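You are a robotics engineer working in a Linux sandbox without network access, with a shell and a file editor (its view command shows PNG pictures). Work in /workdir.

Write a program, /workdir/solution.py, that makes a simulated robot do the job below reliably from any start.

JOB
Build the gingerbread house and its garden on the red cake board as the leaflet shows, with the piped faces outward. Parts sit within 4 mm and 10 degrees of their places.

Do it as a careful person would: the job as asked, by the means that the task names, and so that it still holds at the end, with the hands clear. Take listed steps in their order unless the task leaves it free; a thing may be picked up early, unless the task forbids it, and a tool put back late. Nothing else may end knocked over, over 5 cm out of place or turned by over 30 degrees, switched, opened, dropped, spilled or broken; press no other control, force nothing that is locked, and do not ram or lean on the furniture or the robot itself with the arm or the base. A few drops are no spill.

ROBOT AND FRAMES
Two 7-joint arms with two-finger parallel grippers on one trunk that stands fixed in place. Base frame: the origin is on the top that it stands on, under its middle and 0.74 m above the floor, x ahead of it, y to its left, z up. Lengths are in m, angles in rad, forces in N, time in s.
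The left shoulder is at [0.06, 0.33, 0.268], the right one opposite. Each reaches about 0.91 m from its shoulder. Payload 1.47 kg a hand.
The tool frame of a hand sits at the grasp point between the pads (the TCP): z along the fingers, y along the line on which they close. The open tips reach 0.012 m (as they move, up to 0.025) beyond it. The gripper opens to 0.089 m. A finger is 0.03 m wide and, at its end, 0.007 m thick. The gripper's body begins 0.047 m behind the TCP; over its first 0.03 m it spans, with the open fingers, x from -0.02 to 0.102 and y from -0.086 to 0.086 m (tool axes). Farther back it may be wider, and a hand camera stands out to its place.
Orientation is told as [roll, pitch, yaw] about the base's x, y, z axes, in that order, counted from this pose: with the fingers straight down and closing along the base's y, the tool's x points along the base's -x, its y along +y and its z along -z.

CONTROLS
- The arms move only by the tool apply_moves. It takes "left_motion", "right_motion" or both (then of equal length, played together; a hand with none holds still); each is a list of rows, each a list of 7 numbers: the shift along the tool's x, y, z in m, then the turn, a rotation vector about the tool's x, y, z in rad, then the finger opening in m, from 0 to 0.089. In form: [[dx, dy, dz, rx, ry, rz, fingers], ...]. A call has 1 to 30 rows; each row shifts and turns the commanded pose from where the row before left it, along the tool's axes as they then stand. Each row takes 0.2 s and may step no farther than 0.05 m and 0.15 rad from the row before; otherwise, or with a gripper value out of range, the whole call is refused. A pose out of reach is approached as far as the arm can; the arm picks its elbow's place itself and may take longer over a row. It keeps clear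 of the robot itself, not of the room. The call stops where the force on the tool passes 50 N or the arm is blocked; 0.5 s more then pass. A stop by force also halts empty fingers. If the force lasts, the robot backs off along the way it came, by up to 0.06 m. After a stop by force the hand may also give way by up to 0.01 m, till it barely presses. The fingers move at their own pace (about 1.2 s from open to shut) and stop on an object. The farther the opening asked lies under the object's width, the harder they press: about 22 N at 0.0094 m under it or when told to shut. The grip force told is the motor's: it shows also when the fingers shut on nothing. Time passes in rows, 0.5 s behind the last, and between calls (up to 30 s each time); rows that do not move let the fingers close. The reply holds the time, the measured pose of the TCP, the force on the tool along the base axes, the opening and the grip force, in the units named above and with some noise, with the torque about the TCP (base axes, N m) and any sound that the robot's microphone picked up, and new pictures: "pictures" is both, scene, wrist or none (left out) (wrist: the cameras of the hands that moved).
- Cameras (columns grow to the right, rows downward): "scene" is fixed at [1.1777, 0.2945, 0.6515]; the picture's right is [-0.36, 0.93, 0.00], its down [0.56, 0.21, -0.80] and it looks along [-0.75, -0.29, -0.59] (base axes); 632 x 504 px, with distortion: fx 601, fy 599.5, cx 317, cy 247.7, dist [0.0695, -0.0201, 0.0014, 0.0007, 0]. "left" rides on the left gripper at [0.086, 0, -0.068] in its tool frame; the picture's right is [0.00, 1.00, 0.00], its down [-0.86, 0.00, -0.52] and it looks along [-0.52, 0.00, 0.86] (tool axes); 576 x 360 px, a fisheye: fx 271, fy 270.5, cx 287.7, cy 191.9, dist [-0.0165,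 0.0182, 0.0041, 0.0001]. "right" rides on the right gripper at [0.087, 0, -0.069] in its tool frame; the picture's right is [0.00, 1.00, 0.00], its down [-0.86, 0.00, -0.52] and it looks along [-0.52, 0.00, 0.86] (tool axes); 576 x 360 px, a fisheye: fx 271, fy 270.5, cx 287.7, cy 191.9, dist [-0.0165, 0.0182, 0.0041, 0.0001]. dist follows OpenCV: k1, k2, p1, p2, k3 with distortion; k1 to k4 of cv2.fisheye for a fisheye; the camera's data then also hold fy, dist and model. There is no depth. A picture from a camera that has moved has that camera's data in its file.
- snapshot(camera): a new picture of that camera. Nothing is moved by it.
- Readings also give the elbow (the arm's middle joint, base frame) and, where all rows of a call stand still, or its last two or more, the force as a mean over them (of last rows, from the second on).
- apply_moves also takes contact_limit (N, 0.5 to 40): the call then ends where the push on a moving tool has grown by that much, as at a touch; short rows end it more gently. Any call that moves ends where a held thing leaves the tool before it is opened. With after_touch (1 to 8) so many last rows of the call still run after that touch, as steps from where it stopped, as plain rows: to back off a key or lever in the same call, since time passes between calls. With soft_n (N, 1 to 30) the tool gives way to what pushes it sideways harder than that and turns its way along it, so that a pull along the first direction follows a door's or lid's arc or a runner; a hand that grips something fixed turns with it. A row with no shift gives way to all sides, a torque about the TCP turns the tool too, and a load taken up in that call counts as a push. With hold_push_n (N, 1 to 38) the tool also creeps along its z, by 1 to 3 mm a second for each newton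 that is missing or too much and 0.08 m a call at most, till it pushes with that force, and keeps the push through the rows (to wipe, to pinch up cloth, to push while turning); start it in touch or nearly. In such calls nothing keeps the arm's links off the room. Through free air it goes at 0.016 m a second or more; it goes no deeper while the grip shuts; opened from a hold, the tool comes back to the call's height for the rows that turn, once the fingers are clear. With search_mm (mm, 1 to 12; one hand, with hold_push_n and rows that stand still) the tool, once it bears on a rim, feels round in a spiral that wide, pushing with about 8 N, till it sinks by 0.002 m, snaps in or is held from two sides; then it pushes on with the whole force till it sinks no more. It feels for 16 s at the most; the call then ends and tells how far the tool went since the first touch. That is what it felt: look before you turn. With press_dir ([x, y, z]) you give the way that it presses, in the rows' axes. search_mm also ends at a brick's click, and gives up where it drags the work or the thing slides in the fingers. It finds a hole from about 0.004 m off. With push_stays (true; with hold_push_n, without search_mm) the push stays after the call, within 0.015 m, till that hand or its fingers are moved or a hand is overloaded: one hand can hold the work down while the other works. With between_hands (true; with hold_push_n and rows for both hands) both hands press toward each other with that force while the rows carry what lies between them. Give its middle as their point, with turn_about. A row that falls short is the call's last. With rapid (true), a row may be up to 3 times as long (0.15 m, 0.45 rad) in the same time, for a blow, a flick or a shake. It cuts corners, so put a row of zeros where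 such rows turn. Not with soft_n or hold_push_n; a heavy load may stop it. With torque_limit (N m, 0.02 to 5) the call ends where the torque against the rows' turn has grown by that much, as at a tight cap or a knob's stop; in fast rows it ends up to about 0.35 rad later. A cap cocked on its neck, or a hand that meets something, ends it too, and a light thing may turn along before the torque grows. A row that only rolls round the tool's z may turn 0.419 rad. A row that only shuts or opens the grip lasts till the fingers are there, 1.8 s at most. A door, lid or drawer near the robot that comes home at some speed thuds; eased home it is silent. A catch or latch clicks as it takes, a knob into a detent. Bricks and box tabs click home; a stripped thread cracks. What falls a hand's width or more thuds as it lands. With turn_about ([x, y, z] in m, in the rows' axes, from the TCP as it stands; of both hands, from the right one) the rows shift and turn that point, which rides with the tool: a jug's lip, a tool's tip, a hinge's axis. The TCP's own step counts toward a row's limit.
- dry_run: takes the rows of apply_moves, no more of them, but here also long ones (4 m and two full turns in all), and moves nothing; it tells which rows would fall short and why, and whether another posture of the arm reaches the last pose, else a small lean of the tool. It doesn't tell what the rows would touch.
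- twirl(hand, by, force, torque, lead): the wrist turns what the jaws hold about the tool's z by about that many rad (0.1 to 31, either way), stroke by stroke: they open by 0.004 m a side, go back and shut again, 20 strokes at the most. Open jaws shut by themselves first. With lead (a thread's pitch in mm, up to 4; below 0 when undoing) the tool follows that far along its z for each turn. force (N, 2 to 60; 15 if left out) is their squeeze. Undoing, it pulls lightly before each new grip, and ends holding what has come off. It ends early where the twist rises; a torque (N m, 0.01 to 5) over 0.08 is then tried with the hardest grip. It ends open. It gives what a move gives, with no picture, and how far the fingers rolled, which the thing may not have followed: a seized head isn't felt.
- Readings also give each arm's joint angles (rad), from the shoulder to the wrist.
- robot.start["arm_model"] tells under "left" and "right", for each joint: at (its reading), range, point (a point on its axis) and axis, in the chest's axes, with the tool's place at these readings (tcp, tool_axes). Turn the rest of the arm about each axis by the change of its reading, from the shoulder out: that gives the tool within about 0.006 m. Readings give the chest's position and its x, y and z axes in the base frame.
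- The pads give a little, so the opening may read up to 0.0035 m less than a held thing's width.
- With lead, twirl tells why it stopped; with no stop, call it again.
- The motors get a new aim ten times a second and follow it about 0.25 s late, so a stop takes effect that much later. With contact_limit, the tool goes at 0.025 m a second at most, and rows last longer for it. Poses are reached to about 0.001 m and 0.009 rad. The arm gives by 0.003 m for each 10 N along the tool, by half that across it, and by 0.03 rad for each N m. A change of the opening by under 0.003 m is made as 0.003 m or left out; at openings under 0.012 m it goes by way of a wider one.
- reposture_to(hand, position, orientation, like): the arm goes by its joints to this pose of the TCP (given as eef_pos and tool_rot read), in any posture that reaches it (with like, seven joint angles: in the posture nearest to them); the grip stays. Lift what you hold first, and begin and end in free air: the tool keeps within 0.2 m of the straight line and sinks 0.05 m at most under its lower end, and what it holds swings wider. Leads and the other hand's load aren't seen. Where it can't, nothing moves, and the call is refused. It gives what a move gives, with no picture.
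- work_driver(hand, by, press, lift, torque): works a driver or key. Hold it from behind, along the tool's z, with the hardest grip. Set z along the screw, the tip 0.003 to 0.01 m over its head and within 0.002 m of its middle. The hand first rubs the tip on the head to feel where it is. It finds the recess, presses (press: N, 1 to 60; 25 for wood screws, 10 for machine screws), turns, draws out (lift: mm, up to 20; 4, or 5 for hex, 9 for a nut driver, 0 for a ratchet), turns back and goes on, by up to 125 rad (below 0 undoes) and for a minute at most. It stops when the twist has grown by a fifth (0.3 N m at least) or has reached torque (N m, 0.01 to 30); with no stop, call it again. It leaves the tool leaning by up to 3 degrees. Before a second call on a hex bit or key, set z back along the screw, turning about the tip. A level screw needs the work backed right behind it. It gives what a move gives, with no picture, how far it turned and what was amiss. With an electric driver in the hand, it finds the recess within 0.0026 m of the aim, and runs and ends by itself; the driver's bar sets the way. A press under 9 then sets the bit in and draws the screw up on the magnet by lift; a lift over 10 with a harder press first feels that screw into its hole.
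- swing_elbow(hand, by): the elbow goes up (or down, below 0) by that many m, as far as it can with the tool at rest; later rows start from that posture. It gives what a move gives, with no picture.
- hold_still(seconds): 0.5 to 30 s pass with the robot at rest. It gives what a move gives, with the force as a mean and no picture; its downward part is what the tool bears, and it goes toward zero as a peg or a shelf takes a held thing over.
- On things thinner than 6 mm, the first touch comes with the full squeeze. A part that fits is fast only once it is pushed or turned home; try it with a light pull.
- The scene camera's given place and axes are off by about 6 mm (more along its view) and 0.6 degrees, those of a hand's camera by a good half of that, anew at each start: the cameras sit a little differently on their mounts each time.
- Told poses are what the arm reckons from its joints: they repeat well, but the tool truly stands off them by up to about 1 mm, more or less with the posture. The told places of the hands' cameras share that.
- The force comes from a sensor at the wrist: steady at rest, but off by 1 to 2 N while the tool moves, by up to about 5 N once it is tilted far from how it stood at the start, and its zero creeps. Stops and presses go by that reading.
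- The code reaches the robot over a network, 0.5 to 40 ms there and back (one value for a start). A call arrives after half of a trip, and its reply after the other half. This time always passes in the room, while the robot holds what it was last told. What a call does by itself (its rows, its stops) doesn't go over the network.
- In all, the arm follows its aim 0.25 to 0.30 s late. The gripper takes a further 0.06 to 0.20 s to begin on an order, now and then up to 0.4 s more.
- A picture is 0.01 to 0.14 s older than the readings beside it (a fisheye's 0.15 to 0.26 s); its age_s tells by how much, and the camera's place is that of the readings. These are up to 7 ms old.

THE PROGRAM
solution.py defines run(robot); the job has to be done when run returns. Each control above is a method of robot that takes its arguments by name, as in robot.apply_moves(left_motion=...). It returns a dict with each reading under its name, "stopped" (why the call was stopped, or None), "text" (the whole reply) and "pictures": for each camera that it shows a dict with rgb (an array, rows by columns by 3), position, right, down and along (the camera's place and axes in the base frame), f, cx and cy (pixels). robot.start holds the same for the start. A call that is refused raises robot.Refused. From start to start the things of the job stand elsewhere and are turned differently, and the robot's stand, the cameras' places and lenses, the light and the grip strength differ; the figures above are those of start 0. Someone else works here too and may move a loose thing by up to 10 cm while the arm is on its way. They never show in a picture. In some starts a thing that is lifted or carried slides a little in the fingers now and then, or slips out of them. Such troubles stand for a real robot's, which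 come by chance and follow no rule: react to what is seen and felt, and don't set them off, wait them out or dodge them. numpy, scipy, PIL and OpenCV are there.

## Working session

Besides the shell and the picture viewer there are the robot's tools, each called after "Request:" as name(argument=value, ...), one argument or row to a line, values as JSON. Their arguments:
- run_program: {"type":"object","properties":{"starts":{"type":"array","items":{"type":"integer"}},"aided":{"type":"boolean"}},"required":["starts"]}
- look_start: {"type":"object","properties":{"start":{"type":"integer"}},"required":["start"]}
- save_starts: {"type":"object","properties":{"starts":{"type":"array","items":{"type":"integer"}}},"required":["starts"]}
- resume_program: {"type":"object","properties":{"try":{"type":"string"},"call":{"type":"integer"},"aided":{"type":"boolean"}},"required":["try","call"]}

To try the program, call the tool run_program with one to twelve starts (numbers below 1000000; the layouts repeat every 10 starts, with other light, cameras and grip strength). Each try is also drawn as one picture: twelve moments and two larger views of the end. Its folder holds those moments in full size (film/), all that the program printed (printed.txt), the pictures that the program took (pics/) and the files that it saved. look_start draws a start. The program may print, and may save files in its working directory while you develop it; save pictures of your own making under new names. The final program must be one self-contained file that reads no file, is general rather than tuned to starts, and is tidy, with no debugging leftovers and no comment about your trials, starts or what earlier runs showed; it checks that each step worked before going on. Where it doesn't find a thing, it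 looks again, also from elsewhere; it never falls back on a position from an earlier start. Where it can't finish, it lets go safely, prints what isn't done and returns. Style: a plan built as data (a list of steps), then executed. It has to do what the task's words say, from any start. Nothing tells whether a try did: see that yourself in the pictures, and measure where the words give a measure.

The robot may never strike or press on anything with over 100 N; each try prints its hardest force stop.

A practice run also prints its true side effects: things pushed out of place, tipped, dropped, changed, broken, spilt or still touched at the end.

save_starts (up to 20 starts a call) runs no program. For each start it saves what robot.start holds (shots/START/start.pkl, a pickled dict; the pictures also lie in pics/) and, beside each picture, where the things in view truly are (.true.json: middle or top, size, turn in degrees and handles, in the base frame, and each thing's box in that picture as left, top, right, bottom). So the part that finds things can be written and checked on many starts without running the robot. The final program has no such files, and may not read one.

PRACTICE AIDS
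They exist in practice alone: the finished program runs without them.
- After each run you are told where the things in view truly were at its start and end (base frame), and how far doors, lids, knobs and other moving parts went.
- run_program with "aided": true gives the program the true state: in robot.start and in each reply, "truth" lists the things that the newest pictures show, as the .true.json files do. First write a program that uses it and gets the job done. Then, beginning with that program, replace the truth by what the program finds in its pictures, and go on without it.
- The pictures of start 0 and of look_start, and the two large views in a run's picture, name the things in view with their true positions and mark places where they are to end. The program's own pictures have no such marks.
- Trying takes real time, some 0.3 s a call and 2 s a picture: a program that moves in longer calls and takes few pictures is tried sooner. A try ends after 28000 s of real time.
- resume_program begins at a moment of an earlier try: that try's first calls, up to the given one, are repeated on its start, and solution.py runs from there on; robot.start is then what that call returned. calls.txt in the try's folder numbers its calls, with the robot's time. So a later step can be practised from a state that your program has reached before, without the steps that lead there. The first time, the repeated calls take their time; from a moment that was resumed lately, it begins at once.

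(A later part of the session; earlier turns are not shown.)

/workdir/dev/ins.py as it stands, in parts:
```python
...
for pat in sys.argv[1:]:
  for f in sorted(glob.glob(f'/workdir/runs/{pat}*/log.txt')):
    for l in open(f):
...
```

```bash
cd /workdir; grep -h -E 'HITCH' -H runs/01[5-8]*/log.txt | sed 's|runs/||; s|/log.txt||' | grep -v -E 'nowhere|no hand' | cut -c1-110 | head -30; echo; grep -H -i 'left the tool' runs/01[5-8]*/log.txt runs/02[1-4]*/log.txt | sed 's|runs/||; s|/log.txt||; s/ q \[[^]]*\]//; s/  */ /g' | cut -c1-170 | head -30
```

```text
015_start21:[362  682.4] HITCH in pick the part is not where it was
015_start21:[377  718.6] HITCH in pick the part is not where it was
015_start21:[395  759.2] HITCH in pick the part is not where it was
015_start21:[407  785.3] HITCH in carry_out the part does not stay in its place
015_start22:[359  681.0] HITCH in pick the part is not where it was
015_start22:[375  719.6] HITCH in pick the part is not where it was
015_start24:[275  546.1] HITCH in put the hand was held up on its way
015_start25:[351  649.0] HITCH in pick the part is not where it was
015_start26:[207  408.8] HITCH in put the hand was held up on its way
015_start26:[226  450.7] HITCH in pick the fingers met something
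015_start27:[219  439.3] HITCH in pick the part did not come along
015_start29:[182  348.9] HITCH in pick the fingers did not close on the part
015_start29:[199  381.0] HITCH in pick the fingers did not close on the part
015_start29:[396  738.0] HITCH in pick the part is not where it was
017_start26:[ 62  138.1] HITCH in put the hand met something on its way down
017_start27:[418  788.2] HITCH in pick the part is not where it was
018_start34:[186  369.4] HITCH in pick the part did not come along
018_start35:[377  695.1] HITCH in put the hand was held up on its way
018_start36:[ 43  105.5] HITCH in put the hand met something on its way down
018_start36:[372  748.2] HITCH in pick the part is not where it was
018_start36:[466  865.4] HITCH in pick the fingers did not close on the part
018_start36:[554  972.6] HITCH in pick the fingers did not close on the part
018_start36:[642 1078.8] HITCH in pick the fingers did not close on the part
018_start39:[346  655.2] HITCH in pick the part is not where it was

015_start24:[275 546.1] apply l 17 [164.4 -3. 179.8] F [ 0.6 0.1 -0. ] w 24.0 0.1 stopped in row 14 (left hand): the held thing left the tool; the commanded pose is now t
015_start26:[207 408.8] apply l 13 [-99.9 42.2 120. ] F [-0.1 0. 0. ] w 34.1 0.1 stopped in row 13 (left hand): the held thing left the tool; the commanded pose is now th
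015_start27:[219 439.3] apply l 3 [-305.4 -24.1 83.8] F [-1. 0.1 -0.3] w 32.5 0.2 stopped in row 3 (left hand): the held thing left the tool; the commanded pose is now th
015_start29:[182 348.9] apply r 1 [ -0.5 -164.4 40. ] F [ 0. -0.3 -0.1] w 20.5 0.7 stopped in row 1 (right hand): the held thing left the tool; the commanded pose is now 
016_start0:[430 547.1] apply r 1 [-200.5 -89.6 48.7] F [-0.3 -0.1 0.2] w 6.4 8.3 stopped in row 1 (right hand): the held thing left the tool; the commanded pose is now th
018_start34:[186 369.4] apply l 3 [-235.6 42.6 101.2] F [0.1 0.3 0.7] w 2.4 0.1 stopped in row 3 (left hand): the held thing left the tool; the commanded pose is now the 
018_start35:[377 695.1] apply l 14 [ 69.8 -94.5 131.4] F [0.5 0.5 0.7] w 16.3 0.0 stopped in row 11 (left hand): the held thing left the tool; the commanded pose is now t
018_start37:[195 406.5] apply r 1 [ -0.6 -163.8 40.5] F [-0.2 -0.8 0.2] w 15.7 3.0 stopped in row 1 (right hand): the held thing left the tool; the commanded pose is now 
018_start43:[187 373.4] apply r 1 [ -0.7 -164.1 40.1] F [-0.3 -0.1 -0.2] w 16.0 1.5 stopped in row 1 (right hand): the held thing left the tool; the commanded pose is now
023_start37:[193 408.1] apply r 1 [ -0.6 -164.7 40. ] F [-0.2 -0.8 0.2] w 15.0 5.0 stopped in row 1 (right hand): the held thing left the tool; the commanded pose is now 
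```

```bash
cd /workdir; for r in runs/02[1-4]*; do ./lg $(basename $r) "STEP wafer" "PLACED wafer" | grep -o ' w [0-9.]* [0-9.]*' | awk '$2<19{printf "%s/%s ",$2,$3}' | cut -d' ' -f1-3 | tr '\n' '|'; done; echo; W=170 ./lg 023_start37 "STEP wafer" "PLACED wafer" | grep -v -E 'INSP|fit' | sed -n '5,16p'; for s in "left forked" "left pointed" "right forked" "right pointed"; do for r in runs/02[1-4]*; do ./lg $(basename $r) "STEP $s" "PLACED $s" | grep -o ' w [0-9.]* [0-9.]*' | awk 'BEGIN{m=0} $3>m{m=$3} $2<9.5{l=$3} END{printf "%s/%s ",m,l}'; done; echo; done
```

```text
16.3/1.3 16.3/1.5 16.3/1.5|15.8/2.5 15.8/2.4 15.8/2.4|16.1/2.4 16.1/2.4 16.1/2.3|15.6/3.3 15.6/2.8 15.6/3.0|16.1/2.7 16.1/1.7 16.1/2.2|16.1/2.6 16.1/1.9 16.1/1.9|15.9/2.9 15.9/2.3 15.9/2.0|16.3/1.9 16.3/2.2 16.3/1.9|15.0/5.0 15.0/4.1 15.0/3.9|16.3/1.8 16.3/1.0 16.0/2.1|16.0/2.0 16.0/2.6 16.0/3.0|16.1/2.4 16.1/2.3 16.1/2.1|16.0/2.2 16.0/2.7 16.0/3.0|15.8/2.1 15.8/2.3 15.8/1.9|16.0/2.3 16.0/2.4 16.0/1.9|16.4/1.7 16.1/2.3 16.1/1.9|16.0/2.2 16.0/1.8 16.0/2.9|16.0/2.3 16.0/2.7 16.0/2.8|16.5/2.0 16.5/2.2 16.5/1.5|15.9/1.9 15.9/2.0 15.9/1.9|16.0/1.6 16.0/2.1 16.0/1.7|15.8/2.0 15.8/1.9 15.8/1.9|
[192 406.0] r 7 c3 [ -0.5 -164.7 39.3] F [-0.4 -0.7 0.4] w 32.5 0.0 
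[193 408.1] r 1 [ -0.6 -164.7 40. ] F [-0.2 -0.8 0.2] w 15.0 5.0 stopped in row 1 (right hand): the held thing left the tool; the commanded pose is now the measured one 
[194 408.9] r 1 [ -0.6 -164.7 40. ] F [-0.3 -0.7 0.2] w 15.0 4.1 
[195 410.1] r 3 [ -0.7 -164.6 54. ] F [-0.2 -0.5 -0.1] w 15.0 3.9 
[196 415.1] r 19 [ -0.8 41.9 186.5] F [-0.3 -0.4 0.2] w 15.0 3.8 
[198 417.8] r 5 c3 [ 0.1 42. 162.8] F [-0.1 -0.5 0.1] w 15.0 4.3 
[199 418.5] wide [ 0.1 0. 0.1 -0. 0.2 -0. ] 0.76/74
[200 421.2] r 6 c4 [ -0.6 41.8 148.2] F [-0.1 -0.3 -0.2] w 15.0 4.2 
[202 423.2] r 1 [ -0.7 41.5 148.2] F [ 0.1 -0.4 -0.3] w 22.0 0.1 
[203 424.0] r 1 [ -0.6 41.5 148.2] F [-0.1 -0.4 -0.4] w 22.0 0.0 
[204 425.6] r 5 [ -0.4 41.5 175. ] F [-0.1 -0.3 -0. ] w 21.7 0.0 
[205 432.3] r 29 [-189.6 -195.1 150.3] F [-0.5 -0.1 1. ] w 88.9 0.0 
2.9/2.6 2.0/1.6 2.4/1.5 2.7/2.3 3.1/2.5 1.6/1.5 1.9/1.9 3.0/2.2 2.6/2.6 2.4/1.5 3.0/2.4 3.1/2.2 2.9/2.6 3.0/2.6 3.2/2.7 16.4/2.2 1.9/1.9 2.9/2.4 3.4/2.5 3.1/2.7 2.4/2.1 3.0/2.6 
3.3/2.7 2.6/2.1 2.6/2.4 1.7/0.9 3.0/2.8 2.7/2.7 2.1/2.0 2.2/2.0 2.9/2.5 2.2/1.9 2.6/2.6 3.7/2.9 0/ 3.1/3.1 3.5/2.8 2.1/0.9 3.0/3.0 3.5/2.7 2.7/2.3 2.9/2.2 2.3/2.0 2.4/2.0 
3.2/3.0 3.9/2.2 2.3/1.8 3.1/2.9 3.0/2.2 2.9/2.5 16.2/15.8 1.9/1.5 3.0/2.3 1.9/1.4 3.8/3.5 2.5/2.4 0.2/ 2.6/2.6 3.1/2.4 2.2/1.9 3.3/2.5 2.1/1.5 3.0/3.0 1.9/1.9 2.3/1.5 2.3/2.1 
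1.8/1.2 2.6/1.8 3.1/3.1 2.8/2.1 2.9/2.5 2.6/2.2 2.1/2.1 2.4/2.4 2.7/1.7 2.6/2.6 2.4/2.2 3.4/3.0 0/ 3.6/2.5 2.6/2.4 2.4/1.9 2.5/2.5 2.6/2.6 2.3/1.9 3.6/2.3 2.0/2.0 2.6/1.8 
```

```bash
cd /workdir; W=170 ./lg 024_start50 "STEP left forked" "PLACED left forked" | grep -v -E 'INSP' | sed -n '8,34p' | cut -c1-200; echo;  W=170 ./lg 022_start44 "STEP right forked" "PLACED right forked" | grep -v -E 'INSP' | sed -n '4,26p'
```

```text
[203 403.0] l 1 [-305.7 -23.7 71.5] F [-0.1 0.5 0. ] w 12.7 0.0 
[204 404.0] l 1 [-305.7 -23.7 71.4] F [-0.1 0.6 0.1] w 7.5 0.1 
[205 404.7] l 1 [-305.7 -23.7 71.5] F [-0.1 0.4 0.2] w 7.5 0.1 
[206 405.6] l 1 [-305.7 -23.7 71.4] F [-0.3 0.3 -0.1] w 12.7 0.0 
[207 406.3] l 1 [-305.7 -23.7 71.4] F [-0.3 0.6 0.1] w 12.7 0.1 
[208 407.3] l 1 [-305.7 -23.8 71.4] F [-0.4 0.5 0.1] w 7.5 0.1 
[209 408.0] l 1 [-305.7 -23.8 71.4] F [-0.3 0.4 0. ] w 7.5 0.2 
[210 408.9] l 1 [-305.7 -23.8 71.3] F [-0.2 0.6 0.1] w 12.7 0.0 
[211 409.6] l 1 [-305.8 -23.7 71.3] F [ 0.1 0.6 -0.1] w 12.7 0.1 
[212 410.6] l 1 [-305. -23.7 71.6] F [ 0.2 -1.4 -0.1] w 7.3 16.2 
[213 411.3] l 1 [-305.5 -23.7 71.6] F [ 0.4 -1.6 -0.1] w 7.3 16.4 
[214 412.4] l 1 [-305.6 -23.6 71.6] F [-0.4 0.5 -0.2] w 12.5 0.1 
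[215 413.1] l 1 [-305.6 -23.7 71.6] F [-0.3 0.6 -0.2] w 12.5 0.0 
[216 413.9] l 1 [-305.5 -23.7 71.6] F [-0.2 0.5 -0.2] w 12.5 0.0 
[217 414.8] l 1 [-304.9 -24.2 71.5] F [-0.5 0.3 -0.2] w 7.3 0.1 
[218 415.5] l 1 [-304.9 -24.2 71.6] F [-0.2 0.4 0. ] w 7.3 0.0 
[219 416.4] l 1 [-305. -24.2 71.5] F [-0.3 0.3 -0.1] w 13.3 0.1 
[220 417.2] l 1 [-305. -24.2 71.5] F [-0.1 0.4 0. ] w 13.3 0.0 
[221 418.1] l 1 [-305. -24.2 71.5] F [-0.3 0.4 0. ] w 7.3 1.4 
[222 418.8] l 1 [-305. -24.2 71.5] F [-0.4 0.4 -0.2] w 7.3 0.4 
[223 420.0] l 1 [-305. -24.2 71.5] F [-0.3 0.6 -0.1] w 12.7 0.0 
[224 420.7] l 1 [-305. -24.2 71.5] F [-0.4 0.5 -0.1] w 12.7 0.1 
[225 421.6] l 1 [-305. -24.2 71.5] F [-0.4 0.4 0.1] w 7.3 2.4 
[226 422.3] l 1 [-305. -24.2 71.5] F [-0.4 0.5 0. ] w 7.3 2.1 
[227 423.5] l 3 [-304.7 -24.1 85.3] F [-0.3 0.6 -0.2] w 6.8 1.5 
[228 426.7] l 13 [-98.3 43.3 120.4] F [-0.1 0.6 -0.2] w 7.3 2.0 
[230 429.0] l 4 c3 [-98.7 42.5 104.1] F [-0.1 0.7 -0.4] w 6.8 2.5 

[250 465.9] l 3 c3 [305.3 -25.2 115.8] F [ 0.1 -0.1 0.8] w 20.9 0.2 
[251 466.7] fit 0.3 s [-0.1 0.5 -0.4] [-0.3 -0.4 0. ] [ 0.2 -0.2 -0.2] [ 0.1 0.8 0. 0.2 0.4 -2.1] | white:0.93/54,0.94/478,0.96/631 forke:0.82/92,0.00/0,0.90/29
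[252 469.8] l 10 c3 [305.6 -25.7 73.1] F [ 0.3 -0. 0.8] w 20.9 0.0 
[253 470.7] l 1 [305.6 -25.7 73.1] F [0.5 0.1 0.7] w 12.8 0.0 
[254 471.5] l 1 [305.6 -25.7 73.1] F [ 0.5 -0.2 0.9] w 12.8 0.0 
[255 472.4] l 1 [305.6 -25.7 73.1] F [ 0.3 -0. 0.9] w 7.5 0.1 
[256 473.2] l 1 [305.6 -25.7 73.1] F [ 0.4 -0.1 0.8] w 7.5 0.6 
[257 474.3] l 1 [305.6 -25.7 73. ] F [ 0.4 -0.2 0.9] w 12.8 0.1 
[258 475.1] l 1 [305.6 -25.7 73.1] F [ 0.5 -0.1 0.8] w 12.8 0.2 
[259 476.0] l 1 [305.6 -25.7 73.1] F [0.2 0.1 0.8] w 7.5 0.8 
[260 476.8] l 1 [305.6 -25.7 73.1] F [ 0.3 -0.1 0.8] w 7.5 0.1 
[261 477.7] l 1 [305.6 -25.7 73. ] F [ 0.4 -0.2 0.7] w 12.5 0.1 
[262 478.5] l 1 [305.6 -25.7 73.1] F [ 0.3 -0.1 0.7] w 12.5 0.0 
[263 479.4] l 1 [305.6 -25.7 73.1] F [0.4 0.1 1. ] w 7.5 0.7 
[264 480.2] l 1 [305.6 -25.7 73.1] F [0.4 0.1 0.8] w 7.5 0.1 
[265 481.1] l 1 [305.6 -25.7 73. ] F [ 0.2 -0.1 0.7] w 13.3 0.2 
[266 481.9] l 1 [305.6 -25.7 73.1] F [ 0.5 -0.1 0.8] w 13.3 0.0 
[267 482.8] l 1 [305.6 -25.7 73.1] F [0.2 0.2 0.8] w 7.5 0.9 
[268 483.6] l 1 [305.6 -25.7 73.1] F [0.6 0.1 0.8] w 7.5 1.3 
[269 484.5] l 1 [305.6 -25.7 73. ] F [ 0.6 -0.1 0.7] w 13.3 0.0 
[270 485.3] l 1 [305.6 -25.7 73.1] F [ 0.3 -0.3 0.7] w 13.3 0.0 
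[271 486.2] l 1 [305.6 -25.5 73.1] F [0.4 0.1 0.7] w 7.2 1.4 
[272 487.0] l 1 [305.7 -25.6 73.1] F [0.4 0.2 0.7] w 7.2 0.5 
```

```bash
cd /workdir; wc -l src/*; cat src/a_geometry.py src/b_kit.py
```

```text
  164 src/a_geometry.py
  113 src/b_kit.py
  320 src/c_vision.py
  267 src/d_arms.py
  104 src/e_plan.py
  409 src/f_builder.py
   87 src/z_debug.py
 1464 total
"""Builds the gingerbread house and its garden on the cake board, in the leaflet's order.

Every thing is modelled as convex pieces. The same models are fitted to the pictures to find
where things are, and checked against the hands to choose grasps and paths.
"""
from contextlib import suppress
from dataclasses import dataclass
from functools import lru_cache
from itertools import product

import cv2
import numpy as np
from scipy.ndimage import map_coordinates
from scipy.spatial import ConvexHull
from scipy.spatial.distance import cdist
from scipy.spatial.transform import Rotation

MM = 0.001
DEG = np.pi / 180
inv = np.linalg.inv
norm = np.linalg.norm


# ---------------------------------------------------------------- poses and solids

def pose(rotation=np.eye(3), position=(0, 0, 0)):
    matrix = np.eye(4)
    matrix[:3, :3] = rotation
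    matrix[:3, 3] = position
    return matrix


def shift(x=0.0, y=0.0, z=0.0):
    """A translation, given in millimetres."""
    return pose(position=np.array([x, y, z]) * MM)


def turn(axis, degrees):
    return twist(np.r_[0, 0, 0, np.eye(3)["xyz".index(axis)] * degrees * DEG])


def twist(vector):
    """The pose with this translation and rotation vector."""
    return pose(cv2.Rodrigues(np.array(vector[3:6], float))[0], vector[:3])


def rotvec(matrix):
    return Rotation.from_matrix(matrix[:3, :3]).as_rotvec()


def moved(matrix, points):
    return np.asarray(points) @ matrix[:3, :3].T + matrix[:3, 3]


def unit(vectors):
    return vectors / (norm(vectors, axis=-1, keepdims=True) + 1e-12)


def about(point, matrix):
    """The same motion, carried out about the given point."""
    return pose(position=point) @ matrix @ pose(position=-np.asarray(point))


def box(xs, ys, zs):
    return np.array(list(product(xs, ys, zs)), float)


def along_segment(a, b, spacing):
    count = max(1, int(round(norm(b - a) / spacing)))
    return a + np.outer((np.arange(count) + 0.5) / count, b - a)


class Shape:
    """A solid of convex pieces (corner lists in mm), with lines of piping on it."""

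    def __init__(self, colour, pieces, piping=(), spacing=3.0):
        self.colour = colour
        self.pieces = pieces = [np.array(piece, float) * MM for piece in pieces]
        self.corners = np.vstack(pieces)
        self.low, self.high = self.corners.min(0), self.corners.max(0)
        self.centre = (self.low + self.high) / 2
        self.radius = norm(self.corners - self.centre, axis=1).max()
        self.middles = np.array([(p.min(0) + p.max(0)) / 2 for p in pieces])
        self.radii = np.array([norm(p - m, axis=1).max() for p, m in zip(pieces, self.middles)])
        faces, edges = [], []
        for piece in pieces:
            hull = ConvexHull(piece)
            faces.append(np.unique(hull.equations.round(7), axis=0))
            for face, neighbours in enumerate(hull.neighbors):
                for corner, other in enumerate(neighbours):
                    normals = hull.equations[[face, other], :3]
                    if other > face and normals[0] @ normals[1] < 0.9999:
                        a, b = piece[np.delete(hull.simplices[face], corner)]
                        edges += [(p, unit(b - a), *normals) for p in along_segment(a, b, spacing * MM)]
        most = max(map(len, faces))
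        self.planes = np.array([np.resize(planes, (most, 4)) for planes in faces])
        self.edges = np.array(edges)  # point, tangent and the two faces' normals
        self.points = np.vstack([self.corners, self.edges[:, 0]])
        strokes = [(a, b) for line in piping for a, b in zip(line[:-1] * MM, line[1:] * MM)]
        self.piping = np.array([(p, unit(b - a)) for a, b in strokes
                                for p in along_segment(a, b, 4 * MM)]).reshape(-1, 2, 3)

    def cast(self, origin, rays):
        """How far each unit ray goes until it meets the solid."""
        depth = np.full(len(rays), np.inf)
        offsets = self.middles - origin
        ray, piece = np.nonzero((offsets ** 2).sum(1) - (rays @ offsets.T) ** 2 < self.radii ** 2)
        slope = np.einsum("pkj,pj->pk", self.planes[piece, :, :3], rays[ray]) + 1e-15
        reach = -(self.planes @ np.r_[origin, 1])[piece] / slope
        enter = np.where(slope < 0, reach, -np.inf).max(1)
        hit = (enter > 0) & (enter < np.where(slope > 0, reach, np.inf).min(1))
        np.minimum.at(depth, ray[hit], enter[hit])
        return depth

    def distance(self, points, limit):
        """Each point's distance from the solid (negative inside), up to the limit."""
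        result = np.full(len(points), limit)
        near = np.nonzero(((points > self.low - limit) & (points < self.high + limit)).all(1))[0]
        point, piece = np.nonzero(norm(points[near, None] - self.middles, axis=2) < self.radii + limit)
        planes = self.planes[piece]
        height = np.einsum("pkj,pj->pk", planes[..., :3], points[near[point]]) + planes[..., 3]
        np.minimum.at(result, near[point], height.max(1))
        return result


@dataclass(eq=False)
class Body:
    """A shape at a pose in the base frame."""
    shape: Shape
    pose: np.ndarray

    @property
    def centre(self):
        return moved(self.pose, self.shape.centre)

    @property
    def points(self):
        return moved(self.pose, self.shape.points)


def gap(body, others, limit=0.01):
    """The least distance between a body and the others, up to the limit."""
    least = limit
    for other in others:
        if norm(body.centre - other.centre) < body.shape.radius + other.shape.radius + limit:
            relative = inv(other.pose) @ body.pose
            least = min(least, other.shape.distance(moved(relative, body.shape.points), limit).min(),
                        body.shape.distance(moved(inv(relative), other.shape.points), limit).min())
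    return least


def cast(bodies, origin, rays):
    """The index of the body that each ray meets first (-1 for none), and how far off."""
    depth, index = np.full(len(rays), np.inf), np.full(len(rays), -1)
    for number, body in enumerate(bodies):
        offset = body.centre - origin
        near = np.nonzero(offset @ offset - (rays @ offset) ** 2 < body.shape.radius ** 2)[0]
        if len(near):
            reach = body.shape.cast(moved(inv(body.pose), origin), rays[near] @ body.pose[:3, :3])
            closer = reach < depth[near]
            depth[near[closer]], index[near[closer]] = reach[closer], number
    return index, depth


# ---------------------------------------------------------------- the kit (millimetres)
# Board frame: origin on the table under the board's middle, x along it, y toward its back.
# Part frame: origin in the middle of the foot, x along a biscuit, its piped face toward -y.

TRAY_TOP, BOARD_TOP, HALF_THICK, ROOF_PITCH = 10, 22, 3.5, 35
MIDDLE = 42.4  # y of the house's middle; its front gable stands at y = 0


def mirrored(points):
    return [(-x, z) for x, z in points]


def pair(points):
    return [points, mirrored(points)]


def symmetric(half):
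    return half + mirrored(half)[::-1]


def arc(z, radius, start, stop):
    return [(radius * np.cos(a), z + radius * np.sin(a)) for a in np.arange(start, stop + 1, 30) * DEG]


def window(left, right, low, high):
    return [(left, low), (right, low), (right, high), (left, high), (left, low)]


def biscuit(colour, outlines, lines, piped_faces=(-1,)):
    pieces = [[(x, y, z) for x, z in outline for y in (-HALF_THICK, HALF_THICK)] for outline in outlines]
    piping = [np.array([(x, face * (HALF_THICK + 0.4), z) for x, z in line])
              for line in lines for face in piped_faces]
    return Shape(colour, pieces, piping)


def lathed(profile):
    return [(r * np.cos(a), r * np.sin(a), z) for r, z in profile for a in np.arange(0, 360, 20) * DEG]


def bead(x, y, length, heading=0, floor=BOARD_TOP):
    section = symmetric([(3, 0), (3, 5.5), (1.2, 8)])
    corners = [(end, across, z) for across, z in section for end in (-length / 2, length / 2)]
    return moved(turn("z", heading), corners) + (x, y, floor)


def slot(x, y, length, heading=0, floor=BOARD_TOP):
    dx, dy, _ = moved(turn("z", heading), (0, 6.9, 0))
    return [bead(x + side * dx, y + side * dy, length, heading, floor) for side in (-1, 1)]


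def ring(x, y):
    section = [(13.7 + 3 * np.cos(a), 0, 2.4 + 3 * np.sin(a)) for a in np.arange(-45, 226, 45) * DEG]
    return [np.vstack([moved(turn("z", a + step), section) for step in (0, 22.5)]) + (x, y, BOARD_TOP)
            for a in np.arange(0, 360, 22.5)]


def icing_guides():
    pieces = [bead(0, 6.9, 80), bead(0, -15, 24), *slot(0, 2 * MIDDLE, 64)]
    for side in (-1, 1):
        pieces += [bead(side * 31.2, -6.9, 17.6), *slot(side * 46.5, MIDDLE, 48, 90), *slot(side * 90, -85, 48),
                   *slot(side * 82, MIDDLE, 16), *slot(side * 118, MIDDLE, 16),
                   *ring(side * 27, -48.2), *ring(side * 27, -88.2)]
        stops = [(53.4, 0), (53.4, 2 * MIDDLE), (18.4, -10), (68.6, MIDDLE), (131.4, MIDDLE),
                 (56.6, -85), (123.4, -85)]
        pieces += [bead(side * x, y, 10, 90) for x, y in stops]
    return Shape("white", pieces, spacing=5)


def tree(outlines):
    chevrons = [[(7, 20), (14.5, 15), (22, 17)], [(7, 34), (12, 29), (17, 31)], [(7, 48.5), (9.7, 44), (12, 46)]]
    return biscuit("green", outlines, [line for chevron in chevrons for line in pair(chevron)], (-1, 1))


GABLE = biscuit("ginger",
                [symmetric([(50, 0), (50, 60), (0, 95)]),
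                 *pair([(50, 43), (60.2, 44.6), (57.3, 54.9), (50, 60)]),
                 *pair([(60.2, 44.6), (68.4, 57), (61.9, 61.4), (57.3, 54.9)])],
                [arc(66, 10, 0, 360), *pair(window(25, 41, 20, 40))])
SIDE = biscuit("ginger", [window(-38, 38, 0, 52)],
               pair(window(8, 28, 16, 38)) + pair([(18, 18), (18, 36)]) + pair([(10, 27), (26, 27)]))
ROOF = biscuit("ginger", [window(-57.5, 57.5, 0, 66)],
               [[(-50 + 6.25 * k, z + sign * 9 * (k % 2 == 0)) for k in range(17)]
                for z in (15, 33, 51) for sign in (-1, 1)])
DOOR = biscuit("chocolate", [[(-15, 0), (15, 0)] + arc(31, 15, 0, 180)],
               [[(11, 8)] + arc(31, 11, 0, 180) + [(-11, 8)]])
POSTS = (-21.9, -7.3, 7.3, 21.9)
FENCE = biscuit("ginger", [window(-30, 30, 0, 26.5)] + [[(x - 7.3, 26.5), (x + 7.3, 26.5), (x, 33.5)] for x in POSTS],
                [[(-27, 19), (27, 19)]] + [[(x, 11), (x, 28)] for x in POSTS], (-1, 1))
FORKED_TREE = tree([window(-4, 4, 0, 40), *pair([(4, 0), (28, 0), (28, 8), (8.8, 66), (5.5, 66), (4, 63)])])
POINTED_TREE = tree([symmetric([(4, 40.5), (4, 76.8), (1.5, 84)]),
                     *pair([(5.5, 0), (28, 0), (28, 8), (4, 76.8), (4, 3)])])
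WAFER = Shape("wafer", [[(z, x, y + 9) for x, y, z in lathed([(9, -55), (9, 55)])]], spacing=5)
YELLOW_DROP, PURPLE_DROP = (Shape(colour, [lathed([(10, 0), (9.7, 14), (6, 21.5)])])
                            for colour in ("yellow", "purple"))
BOARD = Shape("red", [box((-140, 140), (-110, 110), (TRAY_TOP, BOARD_TOP))], spacing=8)
GUIDES = icing_guides()
TRAY = Shape("teal", [box((-386, 386), (-186, 149), (0, TRAY_TOP))], spacing=25)
TABLE = Shape("grey", [box((-480, 520), (-290, 300), (-30, 0))], spacing=100)
LEAFLET = Shape("grey", [[(x, y, z) for x in (-280, 300) for y, z in ((165, 0), (400, 0), (400, 290), (300, 290))]],
                spacing=30)

# How the kit is packed on its tray: shape, x, y and the length of its rack.
PACKING = [(DOOR, -340, 40, 22), (WAFER, 0, -165, 0),
           (PURPLE_DROP, -250, -155, 0), (YELLOW_DROP, -190, -155, 0),
           (PURPLE_DROP, 190, -155, 0), (YELLOW_DROP, 250, -155, 0)]
PACKING += [(shape, side * x, y, rack) for side in (-1, 1) for shape, x, y, rack in (
    (GABLE, 235, 105, 80), (ROOF, 235, 40, 80), (SIDE, 205, -25, 54),
    (FORKED_TREE, 305, -25, 42), (POINTED_TREE, 295, -90, 42), (FENCE, 200, -90, 42))]
RACKS = Shape("teal", [piece for _, x, y, rack in PACKING if rack for piece in slot(x, y, rack, floor=TRAY_TOP)],
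              spacing=10)
GROUND = (TABLE, TRAY, RACKS, BOARD, GUIDES)
```

```bash
cd /workdir; cat src/c_vision.py
```

```text
# ---------------------------------------------------------------- seeing

# Hue in degrees and how far a thing's hue may lie from it.
HUES = {"red": (-4, 14), "ginger": (22, 12), "wafer": (42, 14), "yellow": (45, 12),
        "green": (115, 40), "teal": (187, 35)}
EDGE_LOSS = 0.35  # pixels by which the blur eats into an outline
COARSEST = 2.2 * MM  # piping is lost where a pixel covers more of a face than this


def ramp(value, zero, one):
    return np.clip((value - zero) / (one - zero), 0, 1)


def likeness(rgb, colour):
    """How much each pixel looks like the colour, from 0 to 1."""
    red, green, blue = np.moveaxis(rgb, -1, 0)
    a, b, value = red - (green + blue) / 2, (green - blue) * 0.866, np.maximum(np.maximum(red, green), blue)
    saturation = np.hypot(a, b) / (value + 15)
    if colour == "white":
        return ramp(saturation, 0.5, 0.12) * ramp(value, 35, 65)
    if colour == "chocolate":
        return ramp(value, 110, 70) * ramp(a / (value + 15), 0, 0.15)
    if colour == "purple":
        return ramp((blue - green) / (value + 15), 0.06, 0.2)
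    hue, spread = HUES[colour]
    off = np.abs((np.arctan2(b, a) / DEG - hue + 180) % 360 - 180)
    return ramp(off, 1.4 * spread, 0.5 * spread) * ramp(saturation, 0.18, 0.38)


class Camera:
    """What is learnt about a camera: how it sits on its mount."""

    def __init__(self):
        self.mount = np.eye(4)


class View:
    """One picture. The hands are those of the moment it was taken, for they hide things."""

    def __init__(self, picture, camera, hands=()):
        self.lens, self.camera, self.hands = picture, camera, list(hands)
        u, _, vt = np.linalg.svd(np.array([picture["right"], picture["down"], picture["along"]]).T)
        self.told = pose(u @ vt, picture["position"])
        self.raw = np.asarray(picture["rgb"], np.float32)
        self.size = np.array(self.raw.shape[1::-1])
        self.focal = np.array([picture["f"], picture.get("fy", picture["f"])])
        self.middle = np.array([picture["cx"], picture["cy"]])
        self.fisheye = picture.get("model") == "fisheye"

    @property
    def pose(self):
        return self.told @ self.camera.mount

    def distort(self, ideal):
        k = self.lens.get("dist", np.zeros(5))
        r2 = (ideal ** 2).sum(-1, keepdims=True)
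        if self.fisheye:
            return ideal * (1 + r2 * (k[0] + r2 * (k[1] + r2 * (k[2] + r2 * k[3]))))
        r2, skew = np.minimum(r2, 2), np.array([k[3], k[2]])
        return ideal * (1 + r2 * (k[0] + r2 * (k[1] + r2 * k[4])) + 2 * (ideal @ skew)[..., None]) + r2 * skew

    def project(self, points):
        local = moved(inv(self.pose), points)
        if self.fisheye:
            aside = norm(local[..., :2], axis=-1, keepdims=True) + 1e-12
            ideal = local[..., :2] / aside * np.arctan2(aside, local[..., 2:])
        else:
            ideal = local[..., :2] / np.maximum(local[..., 2:], 1e-3)
        return self.distort(ideal) * self.focal + self.middle

    def rays(self, pixels):
        seen = (pixels - self.middle) / self.focal
        ideal = seen
        for _ in range(5):
            ideal = ideal + seen - self.distort(ideal)
        aside = norm(ideal, axis=-1, keepdims=True) + 1e-12
        ahead = aside / np.tan(aside) if self.fisheye else np.ones_like(aside)
        return unit(np.concatenate([ideal, ahead], -1)) @ self.pose[:3, :3].T

    def inside(self, pixels, margin=3):
        framed = ((pixels > margin) & (pixels < self.size - 1 - margin)).all(-1)
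        return framed & (norm((pixels - self.middle) / self.focal, axis=-1) < 1.05)

    def cast(self, bodies, pixels):
        return cast(bodies + self.hands, self.pose[:3, 3], self.rays(pixels))

    def colours(self, pixels):
        spots = [pixels[..., 1], pixels[..., 0]]
        return np.stack([map_coordinates(self.raw[..., c], spots, order=1, mode="nearest") for c in range(3)], -1)

    def on_level(self, pixels, height):
        origin, rays = self.pose[:3, 3], self.rays(pixels)
        return origin + rays * (height - origin[2]) / np.minimum(rays[..., 2:], -1e-3)


class Marks:
    """The points of a body's outline and piping that a view should show."""

    def __init__(self, view, body, scene):
        self.view, self.body = view, body
        shape, eye = body.shape, moved(inv(body.pose), view.pose[:3, 3])
        facing = np.einsum("nj,nfj->nf", unit(eye - shape.edges[:, 0]), shape.edges[:, 2:])
        outline = shape.edges[facing[:, 0] * facing[:, 1] < 0, :2]
        sight = eye - shape.piping[:, 0]
        squareness = unit(sight)[:, 1] * np.sign(shape.piping[:, 0, 1])
        piping = shape.piping[squareness > np.maximum(0.25, norm(sight, axis=1) / view.focal[0] / COARSEST)]
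        self.lines = np.concatenate([outline, piping])
        self.piped = np.arange(len(self.lines)) >= len(outline)
        self.keep(view.inside(self.in_picture()[0]))
        pixels, normals = self.in_picture()
        bodies = [body] + [other for other in scene if other is not body]
        (ahead, depth_ahead), (behind, depth_behind) = (view.cast(bodies, pixels + s * normals) for s in (1, -1))
        self.lines[ahead == 0, 1] *= -1  # the normals now point out of the body
        beyond = np.where(ahead == 0, behind, ahead)
        unlike = np.array([{other.shape.colour, shape.colour} not in ({shape.colour}, {"ginger", "wafer"})
                           for other in bodies + view.hands] + [True])
        distance = norm(self.lines[:, 0] - eye, axis=1)
        free = np.where(ahead == 0, depth_behind, depth_ahead) > distance * (1 - 4 / view.focal[0])
        edge = ((ahead == 0) != (behind == 0)) & unlike[beyond] & free
        self.keep(np.where(self.piped, (ahead == 0) & (behind == 0), edge))

    def keep(self, chosen):
        self.lines, self.piped = self.lines[chosen], self.piped[chosen]

    @property
    def points(self):
        return moved(self.body.pose, self.lines[:, 0])

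    def in_picture(self):
        pixels = self.view.project(self.points)
        along = self.view.project(moved(self.body.pose, self.lines[:, 0] + 1e-4 * self.lines[:, 1])) - pixels
        return pixels, unit(along)[:, ::-1] * (1, -1)

    def search(self, reach):
        """Looks across each mark, so many pixels either way, for its edge or line of icing."""
        pixels, self.normals = self.in_picture()
        steps = np.arange(-2 * reach - 6, 2 * reach + 7) / 2
        spots = pixels[:, None] + steps[:, None] * self.normals[:, None]
        along = 0.6 * self.normals[:, None, ::-1] * (1, -1)
        rgb = (self.view.colours(spots + along) + self.view.colours(spots - along)) / 2

        def at(profile, offset):
            return profile[:, 6 + offset:profile.shape[1] - 6 + offset]

        like, pale = likeness(rgb, self.body.shape.colour), rgb.min(-1)
        leaving = (np.max([at(like, k) for k in (-2, -4, -6)], axis=0) - (at(like, 3) + at(like, 6)) / 2).clip(0)
        change = norm(at(rgb, 1) - at(rgb, -1) + at(rgb, 2) - at(rgb, -2), axis=-1)
        ridge = (at(pale, 0) - np.maximum(at(pale, -5), at(pale, 5))) / (at(pale, 0) + 10)
        strength = np.where(self.piped[:, None], ramp(ridge, 0.02, 0.25), leaving)
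        peak = np.where(self.piped[:, None], at(pale, -1) + at(pale, 0) + at(pale, 1), change)
        crest = (peak[:, 1:-1] >= peak[:, :-2]) & (peak[:, 1:-1] > peak[:, 2:])
        offsets = steps[7:-7]
        strength = strength[:, 1:-1] * crest
        best = np.argmax(strength * np.sqrt(peak[:, 1:-1]) * np.exp(-(offsets / reach) ** 2), axis=1)
        rows = np.arange(len(best))
        before, top, after = (peak[rows, best + k] for k in range(3))
        offset = offsets[best] + ((after - before) / (4 * np.abs(2 * top - before - after) + 1e-6)).clip(-0.3, 0.3)
        self.found = pixels + (offset + EDGE_LOSS * ~self.piped)[:, None] * self.normals
        self.strength = ramp(strength[rows, best], 0.15, 0.6)

    def misses(self):
        """How far each mark lies from what was found, in pixels."""
        return ((self.view.project(self.points) - self.found) * self.normals).sum(1)

    def slopes(self):
        """How the misses grow as the marks move in the room."""
        pixels = self.view.project(self.points[:, None] + 1e-5 * np.eye(4, 3))
        return np.einsum("nkj,nj->nk", pixels[:, :3] - pixels[:, 3:], self.normals) / 1e-5


class Unknown:
    """A small rigid motion to be fitted: of bodies, of views, of both together, or of a camera on its mount.

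    The spreads (mm along and degrees about the frame's axes) tell how large it may well be."""

    def __init__(self, frame, mm, degrees, bodies=(), views=(), camera=None):
        self.frame, self.bodies, self.views, self.camera = frame, bodies, views, camera
        self.spread = np.r_[np.ones(3) * mm * MM, np.ones(3) * degrees * DEG] + 1e-9
        self.total = np.zeros(6)

    def columns(self, marks, slopes):
        sign = (marks.body in self.bodies) - (marks.view in self.views or marks.view.camera is self.camera)
        if not sign:
            return np.zeros((len(slopes), 6))
        frame = marks.view.pose if self.camera else self.frame
        local = slopes @ frame[:3, :3]
        return sign * np.hstack([local, np.cross(moved(inv(frame), marks.points), local)])

    def advance(self, step):
        self.total += step
        if self.camera:
            self.camera.mount = self.camera.mount @ twist(step)
            return
        motion = self.frame @ twist(step) @ inv(self.frame)
        self.frame = motion @ self.frame
        for body in self.bodies:
            body.pose = motion @ body.pose
        for view in self.views:
            view.told = motion @ view.told


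def fit(views, bodies, scene, unknowns, reaches):
    """Adjusts the unknowns till the bodies' marks lie on the pictures' edges. Returns the marks."""
    prior = np.concatenate([unknown.spread for unknown in unknowns]) ** -2.0
    for reach in reaches:
        found = [Marks(view, body, scene) for view in views for body in bodies]
        found = [marks for marks in found if len(marks.lines)]
        for marks in found:
            marks.search(reach)
        for tolerance in (reach, reach / 2, reach / 3, reach / 4):
            normal = np.diag(prior)
            pull = prior * np.concatenate([unknown.total for unknown in unknowns])
            for marks in found:
                misses, slopes = marks.misses(), marks.slopes()
                jacobian = np.hstack([unknown.columns(marks, slopes) for unknown in unknowns])
                weights = marks.strength / (1 + (misses / tolerance) ** 2)
                normal += jacobian.T @ (jacobian * weights[:, None])
                pull += jacobian.T @ (misses * weights)
            for unknown, step in zip(unknowns, -np.linalg.solve(normal, pull).reshape(-1, 6)):
                unknown.advance(step)
    return found


def agreement(found, body):
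    """The share of a body's marks that the pictures bear out, and the number of its marks."""
    hits = [(marks.strength > 0.2) & (np.abs(marks.misses()) < 1.3) for marks in found if marks.body is body]
    return (np.concatenate(hits).mean(), sum(map(len, hits))) if hits else (0.0, 0)


def board_guess(views, headings):
    """The board's rough pose: its pattern is sought in a map, as from above, of what looks red and what teal."""
    cell, half = 4, 200

    def grid(xs, ys):
        return np.stack(np.broadcast_arrays(xs, ys[:, None], BOARD_TOP + 2), -1) * MM

    table = grid(np.arange(-100, 1100, cell), np.arange(-700, 700, cell))
    redness = np.zeros(table.shape[:2], np.float32)
    for view in views:
        pixels = view.project(table)
        rgb = view.colours(pixels)
        redness += (likeness(rgb, "red") - likeness(rgb, "teal")) * view.inside(pixels)
    spots = grid(*[np.arange(-half, half + 1, cell)] * 2)
    outside = (np.abs(spots) - BOARD.high)[..., :2].max(-1)
    iced = GUIDES.distance(spots.reshape(-1, 3), 2 * MM).reshape(outside.shape) < MM
    pattern = (2 * (outside < 0) - (outside < 20 * MM) - 3 * iced).astype(np.float32)
    matches = []
    for heading in headings:
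        turned = cv2.warpAffine(pattern, cv2.getRotationMatrix2D((half / cell,) * 2, -float(heading), 1), pattern.shape)
        _, score, _, (column, row) = cv2.minMaxLoc(cv2.matchTemplate(redness, turned, cv2.TM_CCORR))
        matches.append((score, shift(*table[row, column, :2] / MM + half) @ turn("z", heading)))
    return max(matches, key=lambda match: match[0])[1]


def silhouette(view, body):
    mask = np.zeros(view.size[::-1], np.uint8)
    for piece in body.shape.pieces:
        corners = view.project(moved(body.pose, piece)).clip(-999, 1999) * 8
        cv2.fillConvexPoly(mask, cv2.convexHull(corners.astype(np.int32)), 1, shift=3)
    return mask


def stray_patches(view, part, others):
    """The patches of the part's colour around the tray that no other thing accounts for, largest first."""
    mask = likeness(cv2.GaussianBlur(view.raw, (0, 0), 1), part.shape.colour) > 0.5
    pixels = np.argwhere(mask)[:, ::-1]
    ground = np.array([body.shape in GROUND for body in others + view.hands] + [False])
    known = np.zeros(mask.shape, np.uint8)
    known[mask] = ~ground[view.cast(others, pixels)[0]]
    stray = (mask & (cv2.dilate(known, np.ones((5, 5))) == 0)).astype(np.uint8)
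    stray = cv2.morphologyEx(cv2.morphologyEx(stray, cv2.MORPH_OPEN, np.ones((3, 3))), cv2.MORPH_CLOSE, np.ones((7, 7)))
    count, labels, stats, _ = cv2.connectedComponentsWithStats(stray)
    return [labels == k for k in 1 + np.argsort(-stats[1:, cv2.CC_STAT_AREA])[:3] if stats[k, cv2.CC_STAT_AREA] > 30]


def settle(body, others):
    """Moves a body up or down till it rests on the others."""
    high = moved(shift(z=300), body.shape.points[::3] @ body.pose[:3, :3].T + body.pose[:3, 3])
    origin = body.centre + (0, 0, 100)
    _, depth = cast(others, origin, unit(high - origin))
    fall = min((depth - norm(high - origin, axis=1)).min(), high[:, 2].min())
    body.pose = shift(z=300 - fall / MM) @ body.pose


def resting_poses(view, patch, shape, tilts, others):
    """The few ways for a shape to rest that match the patch best."""
    middle, scored = np.argwhere(patch).mean(0)[::-1], []
    ground = [body for body in others if body.shape in (TABLE, TRAY, BOARD)]
    for tilt in tilts:
        body = Body(shape, turn("x", tilt))
        for _ in range(3):
            body.pose = pose(position=view.on_level(middle, body.centre[2]) - body.centre) @ body.pose
            settle(body, ground)
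        for heading in range(0, 360, 15):
            guess = Body(shape, about(body.centre, turn("z", heading)) @ body.pose)
            moments = cv2.moments(silhouette(view, guess))
            drawn = np.array([moments["m10"], moments["m01"]]) / max(moments["m00"], 1)
            guess.pose[:3, 3] += view.on_level(middle, body.centre[2]) - view.on_level(drawn, body.centre[2])
            mask = silhouette(view, guess) > 0
            scored.append((np.count_nonzero(mask & patch) / np.count_nonzero(mask | patch), guess.pose))
    return [guess for overlap, guess in sorted(scored, key=lambda item: -item[0])[:6] if overlap > 0.3]


def locate(views, part, tilts, scene):
    """Looks for a part where it was last, else anywhere about the tray, and puts it where the pictures
    bear it out best. Tells how well they do."""
    def trial(guess):
        part.pose = guess
        loose = Unknown(pose(position=part.centre), (5, 5, 1), (2, 2, 8), [part])
        share, count = agreement(fit(views, [part], scene, [loose], (10, 6, 3)), part)
        return (share - 0.4) * np.sqrt(count), share * (count > 15), part.pose

    results = [trial(part.pose)]
    if results[0][1] < 0.65:
        others = [body for body in scene if body is not part]
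        results += [trial(guess) for view in views for patch in stray_patches(view, part, others)
                    for guess in resting_poses(view, patch, part.shape, tilts, others)]
    _, share, part.pose = max(results, key=lambda result: result[0])
    return share
```

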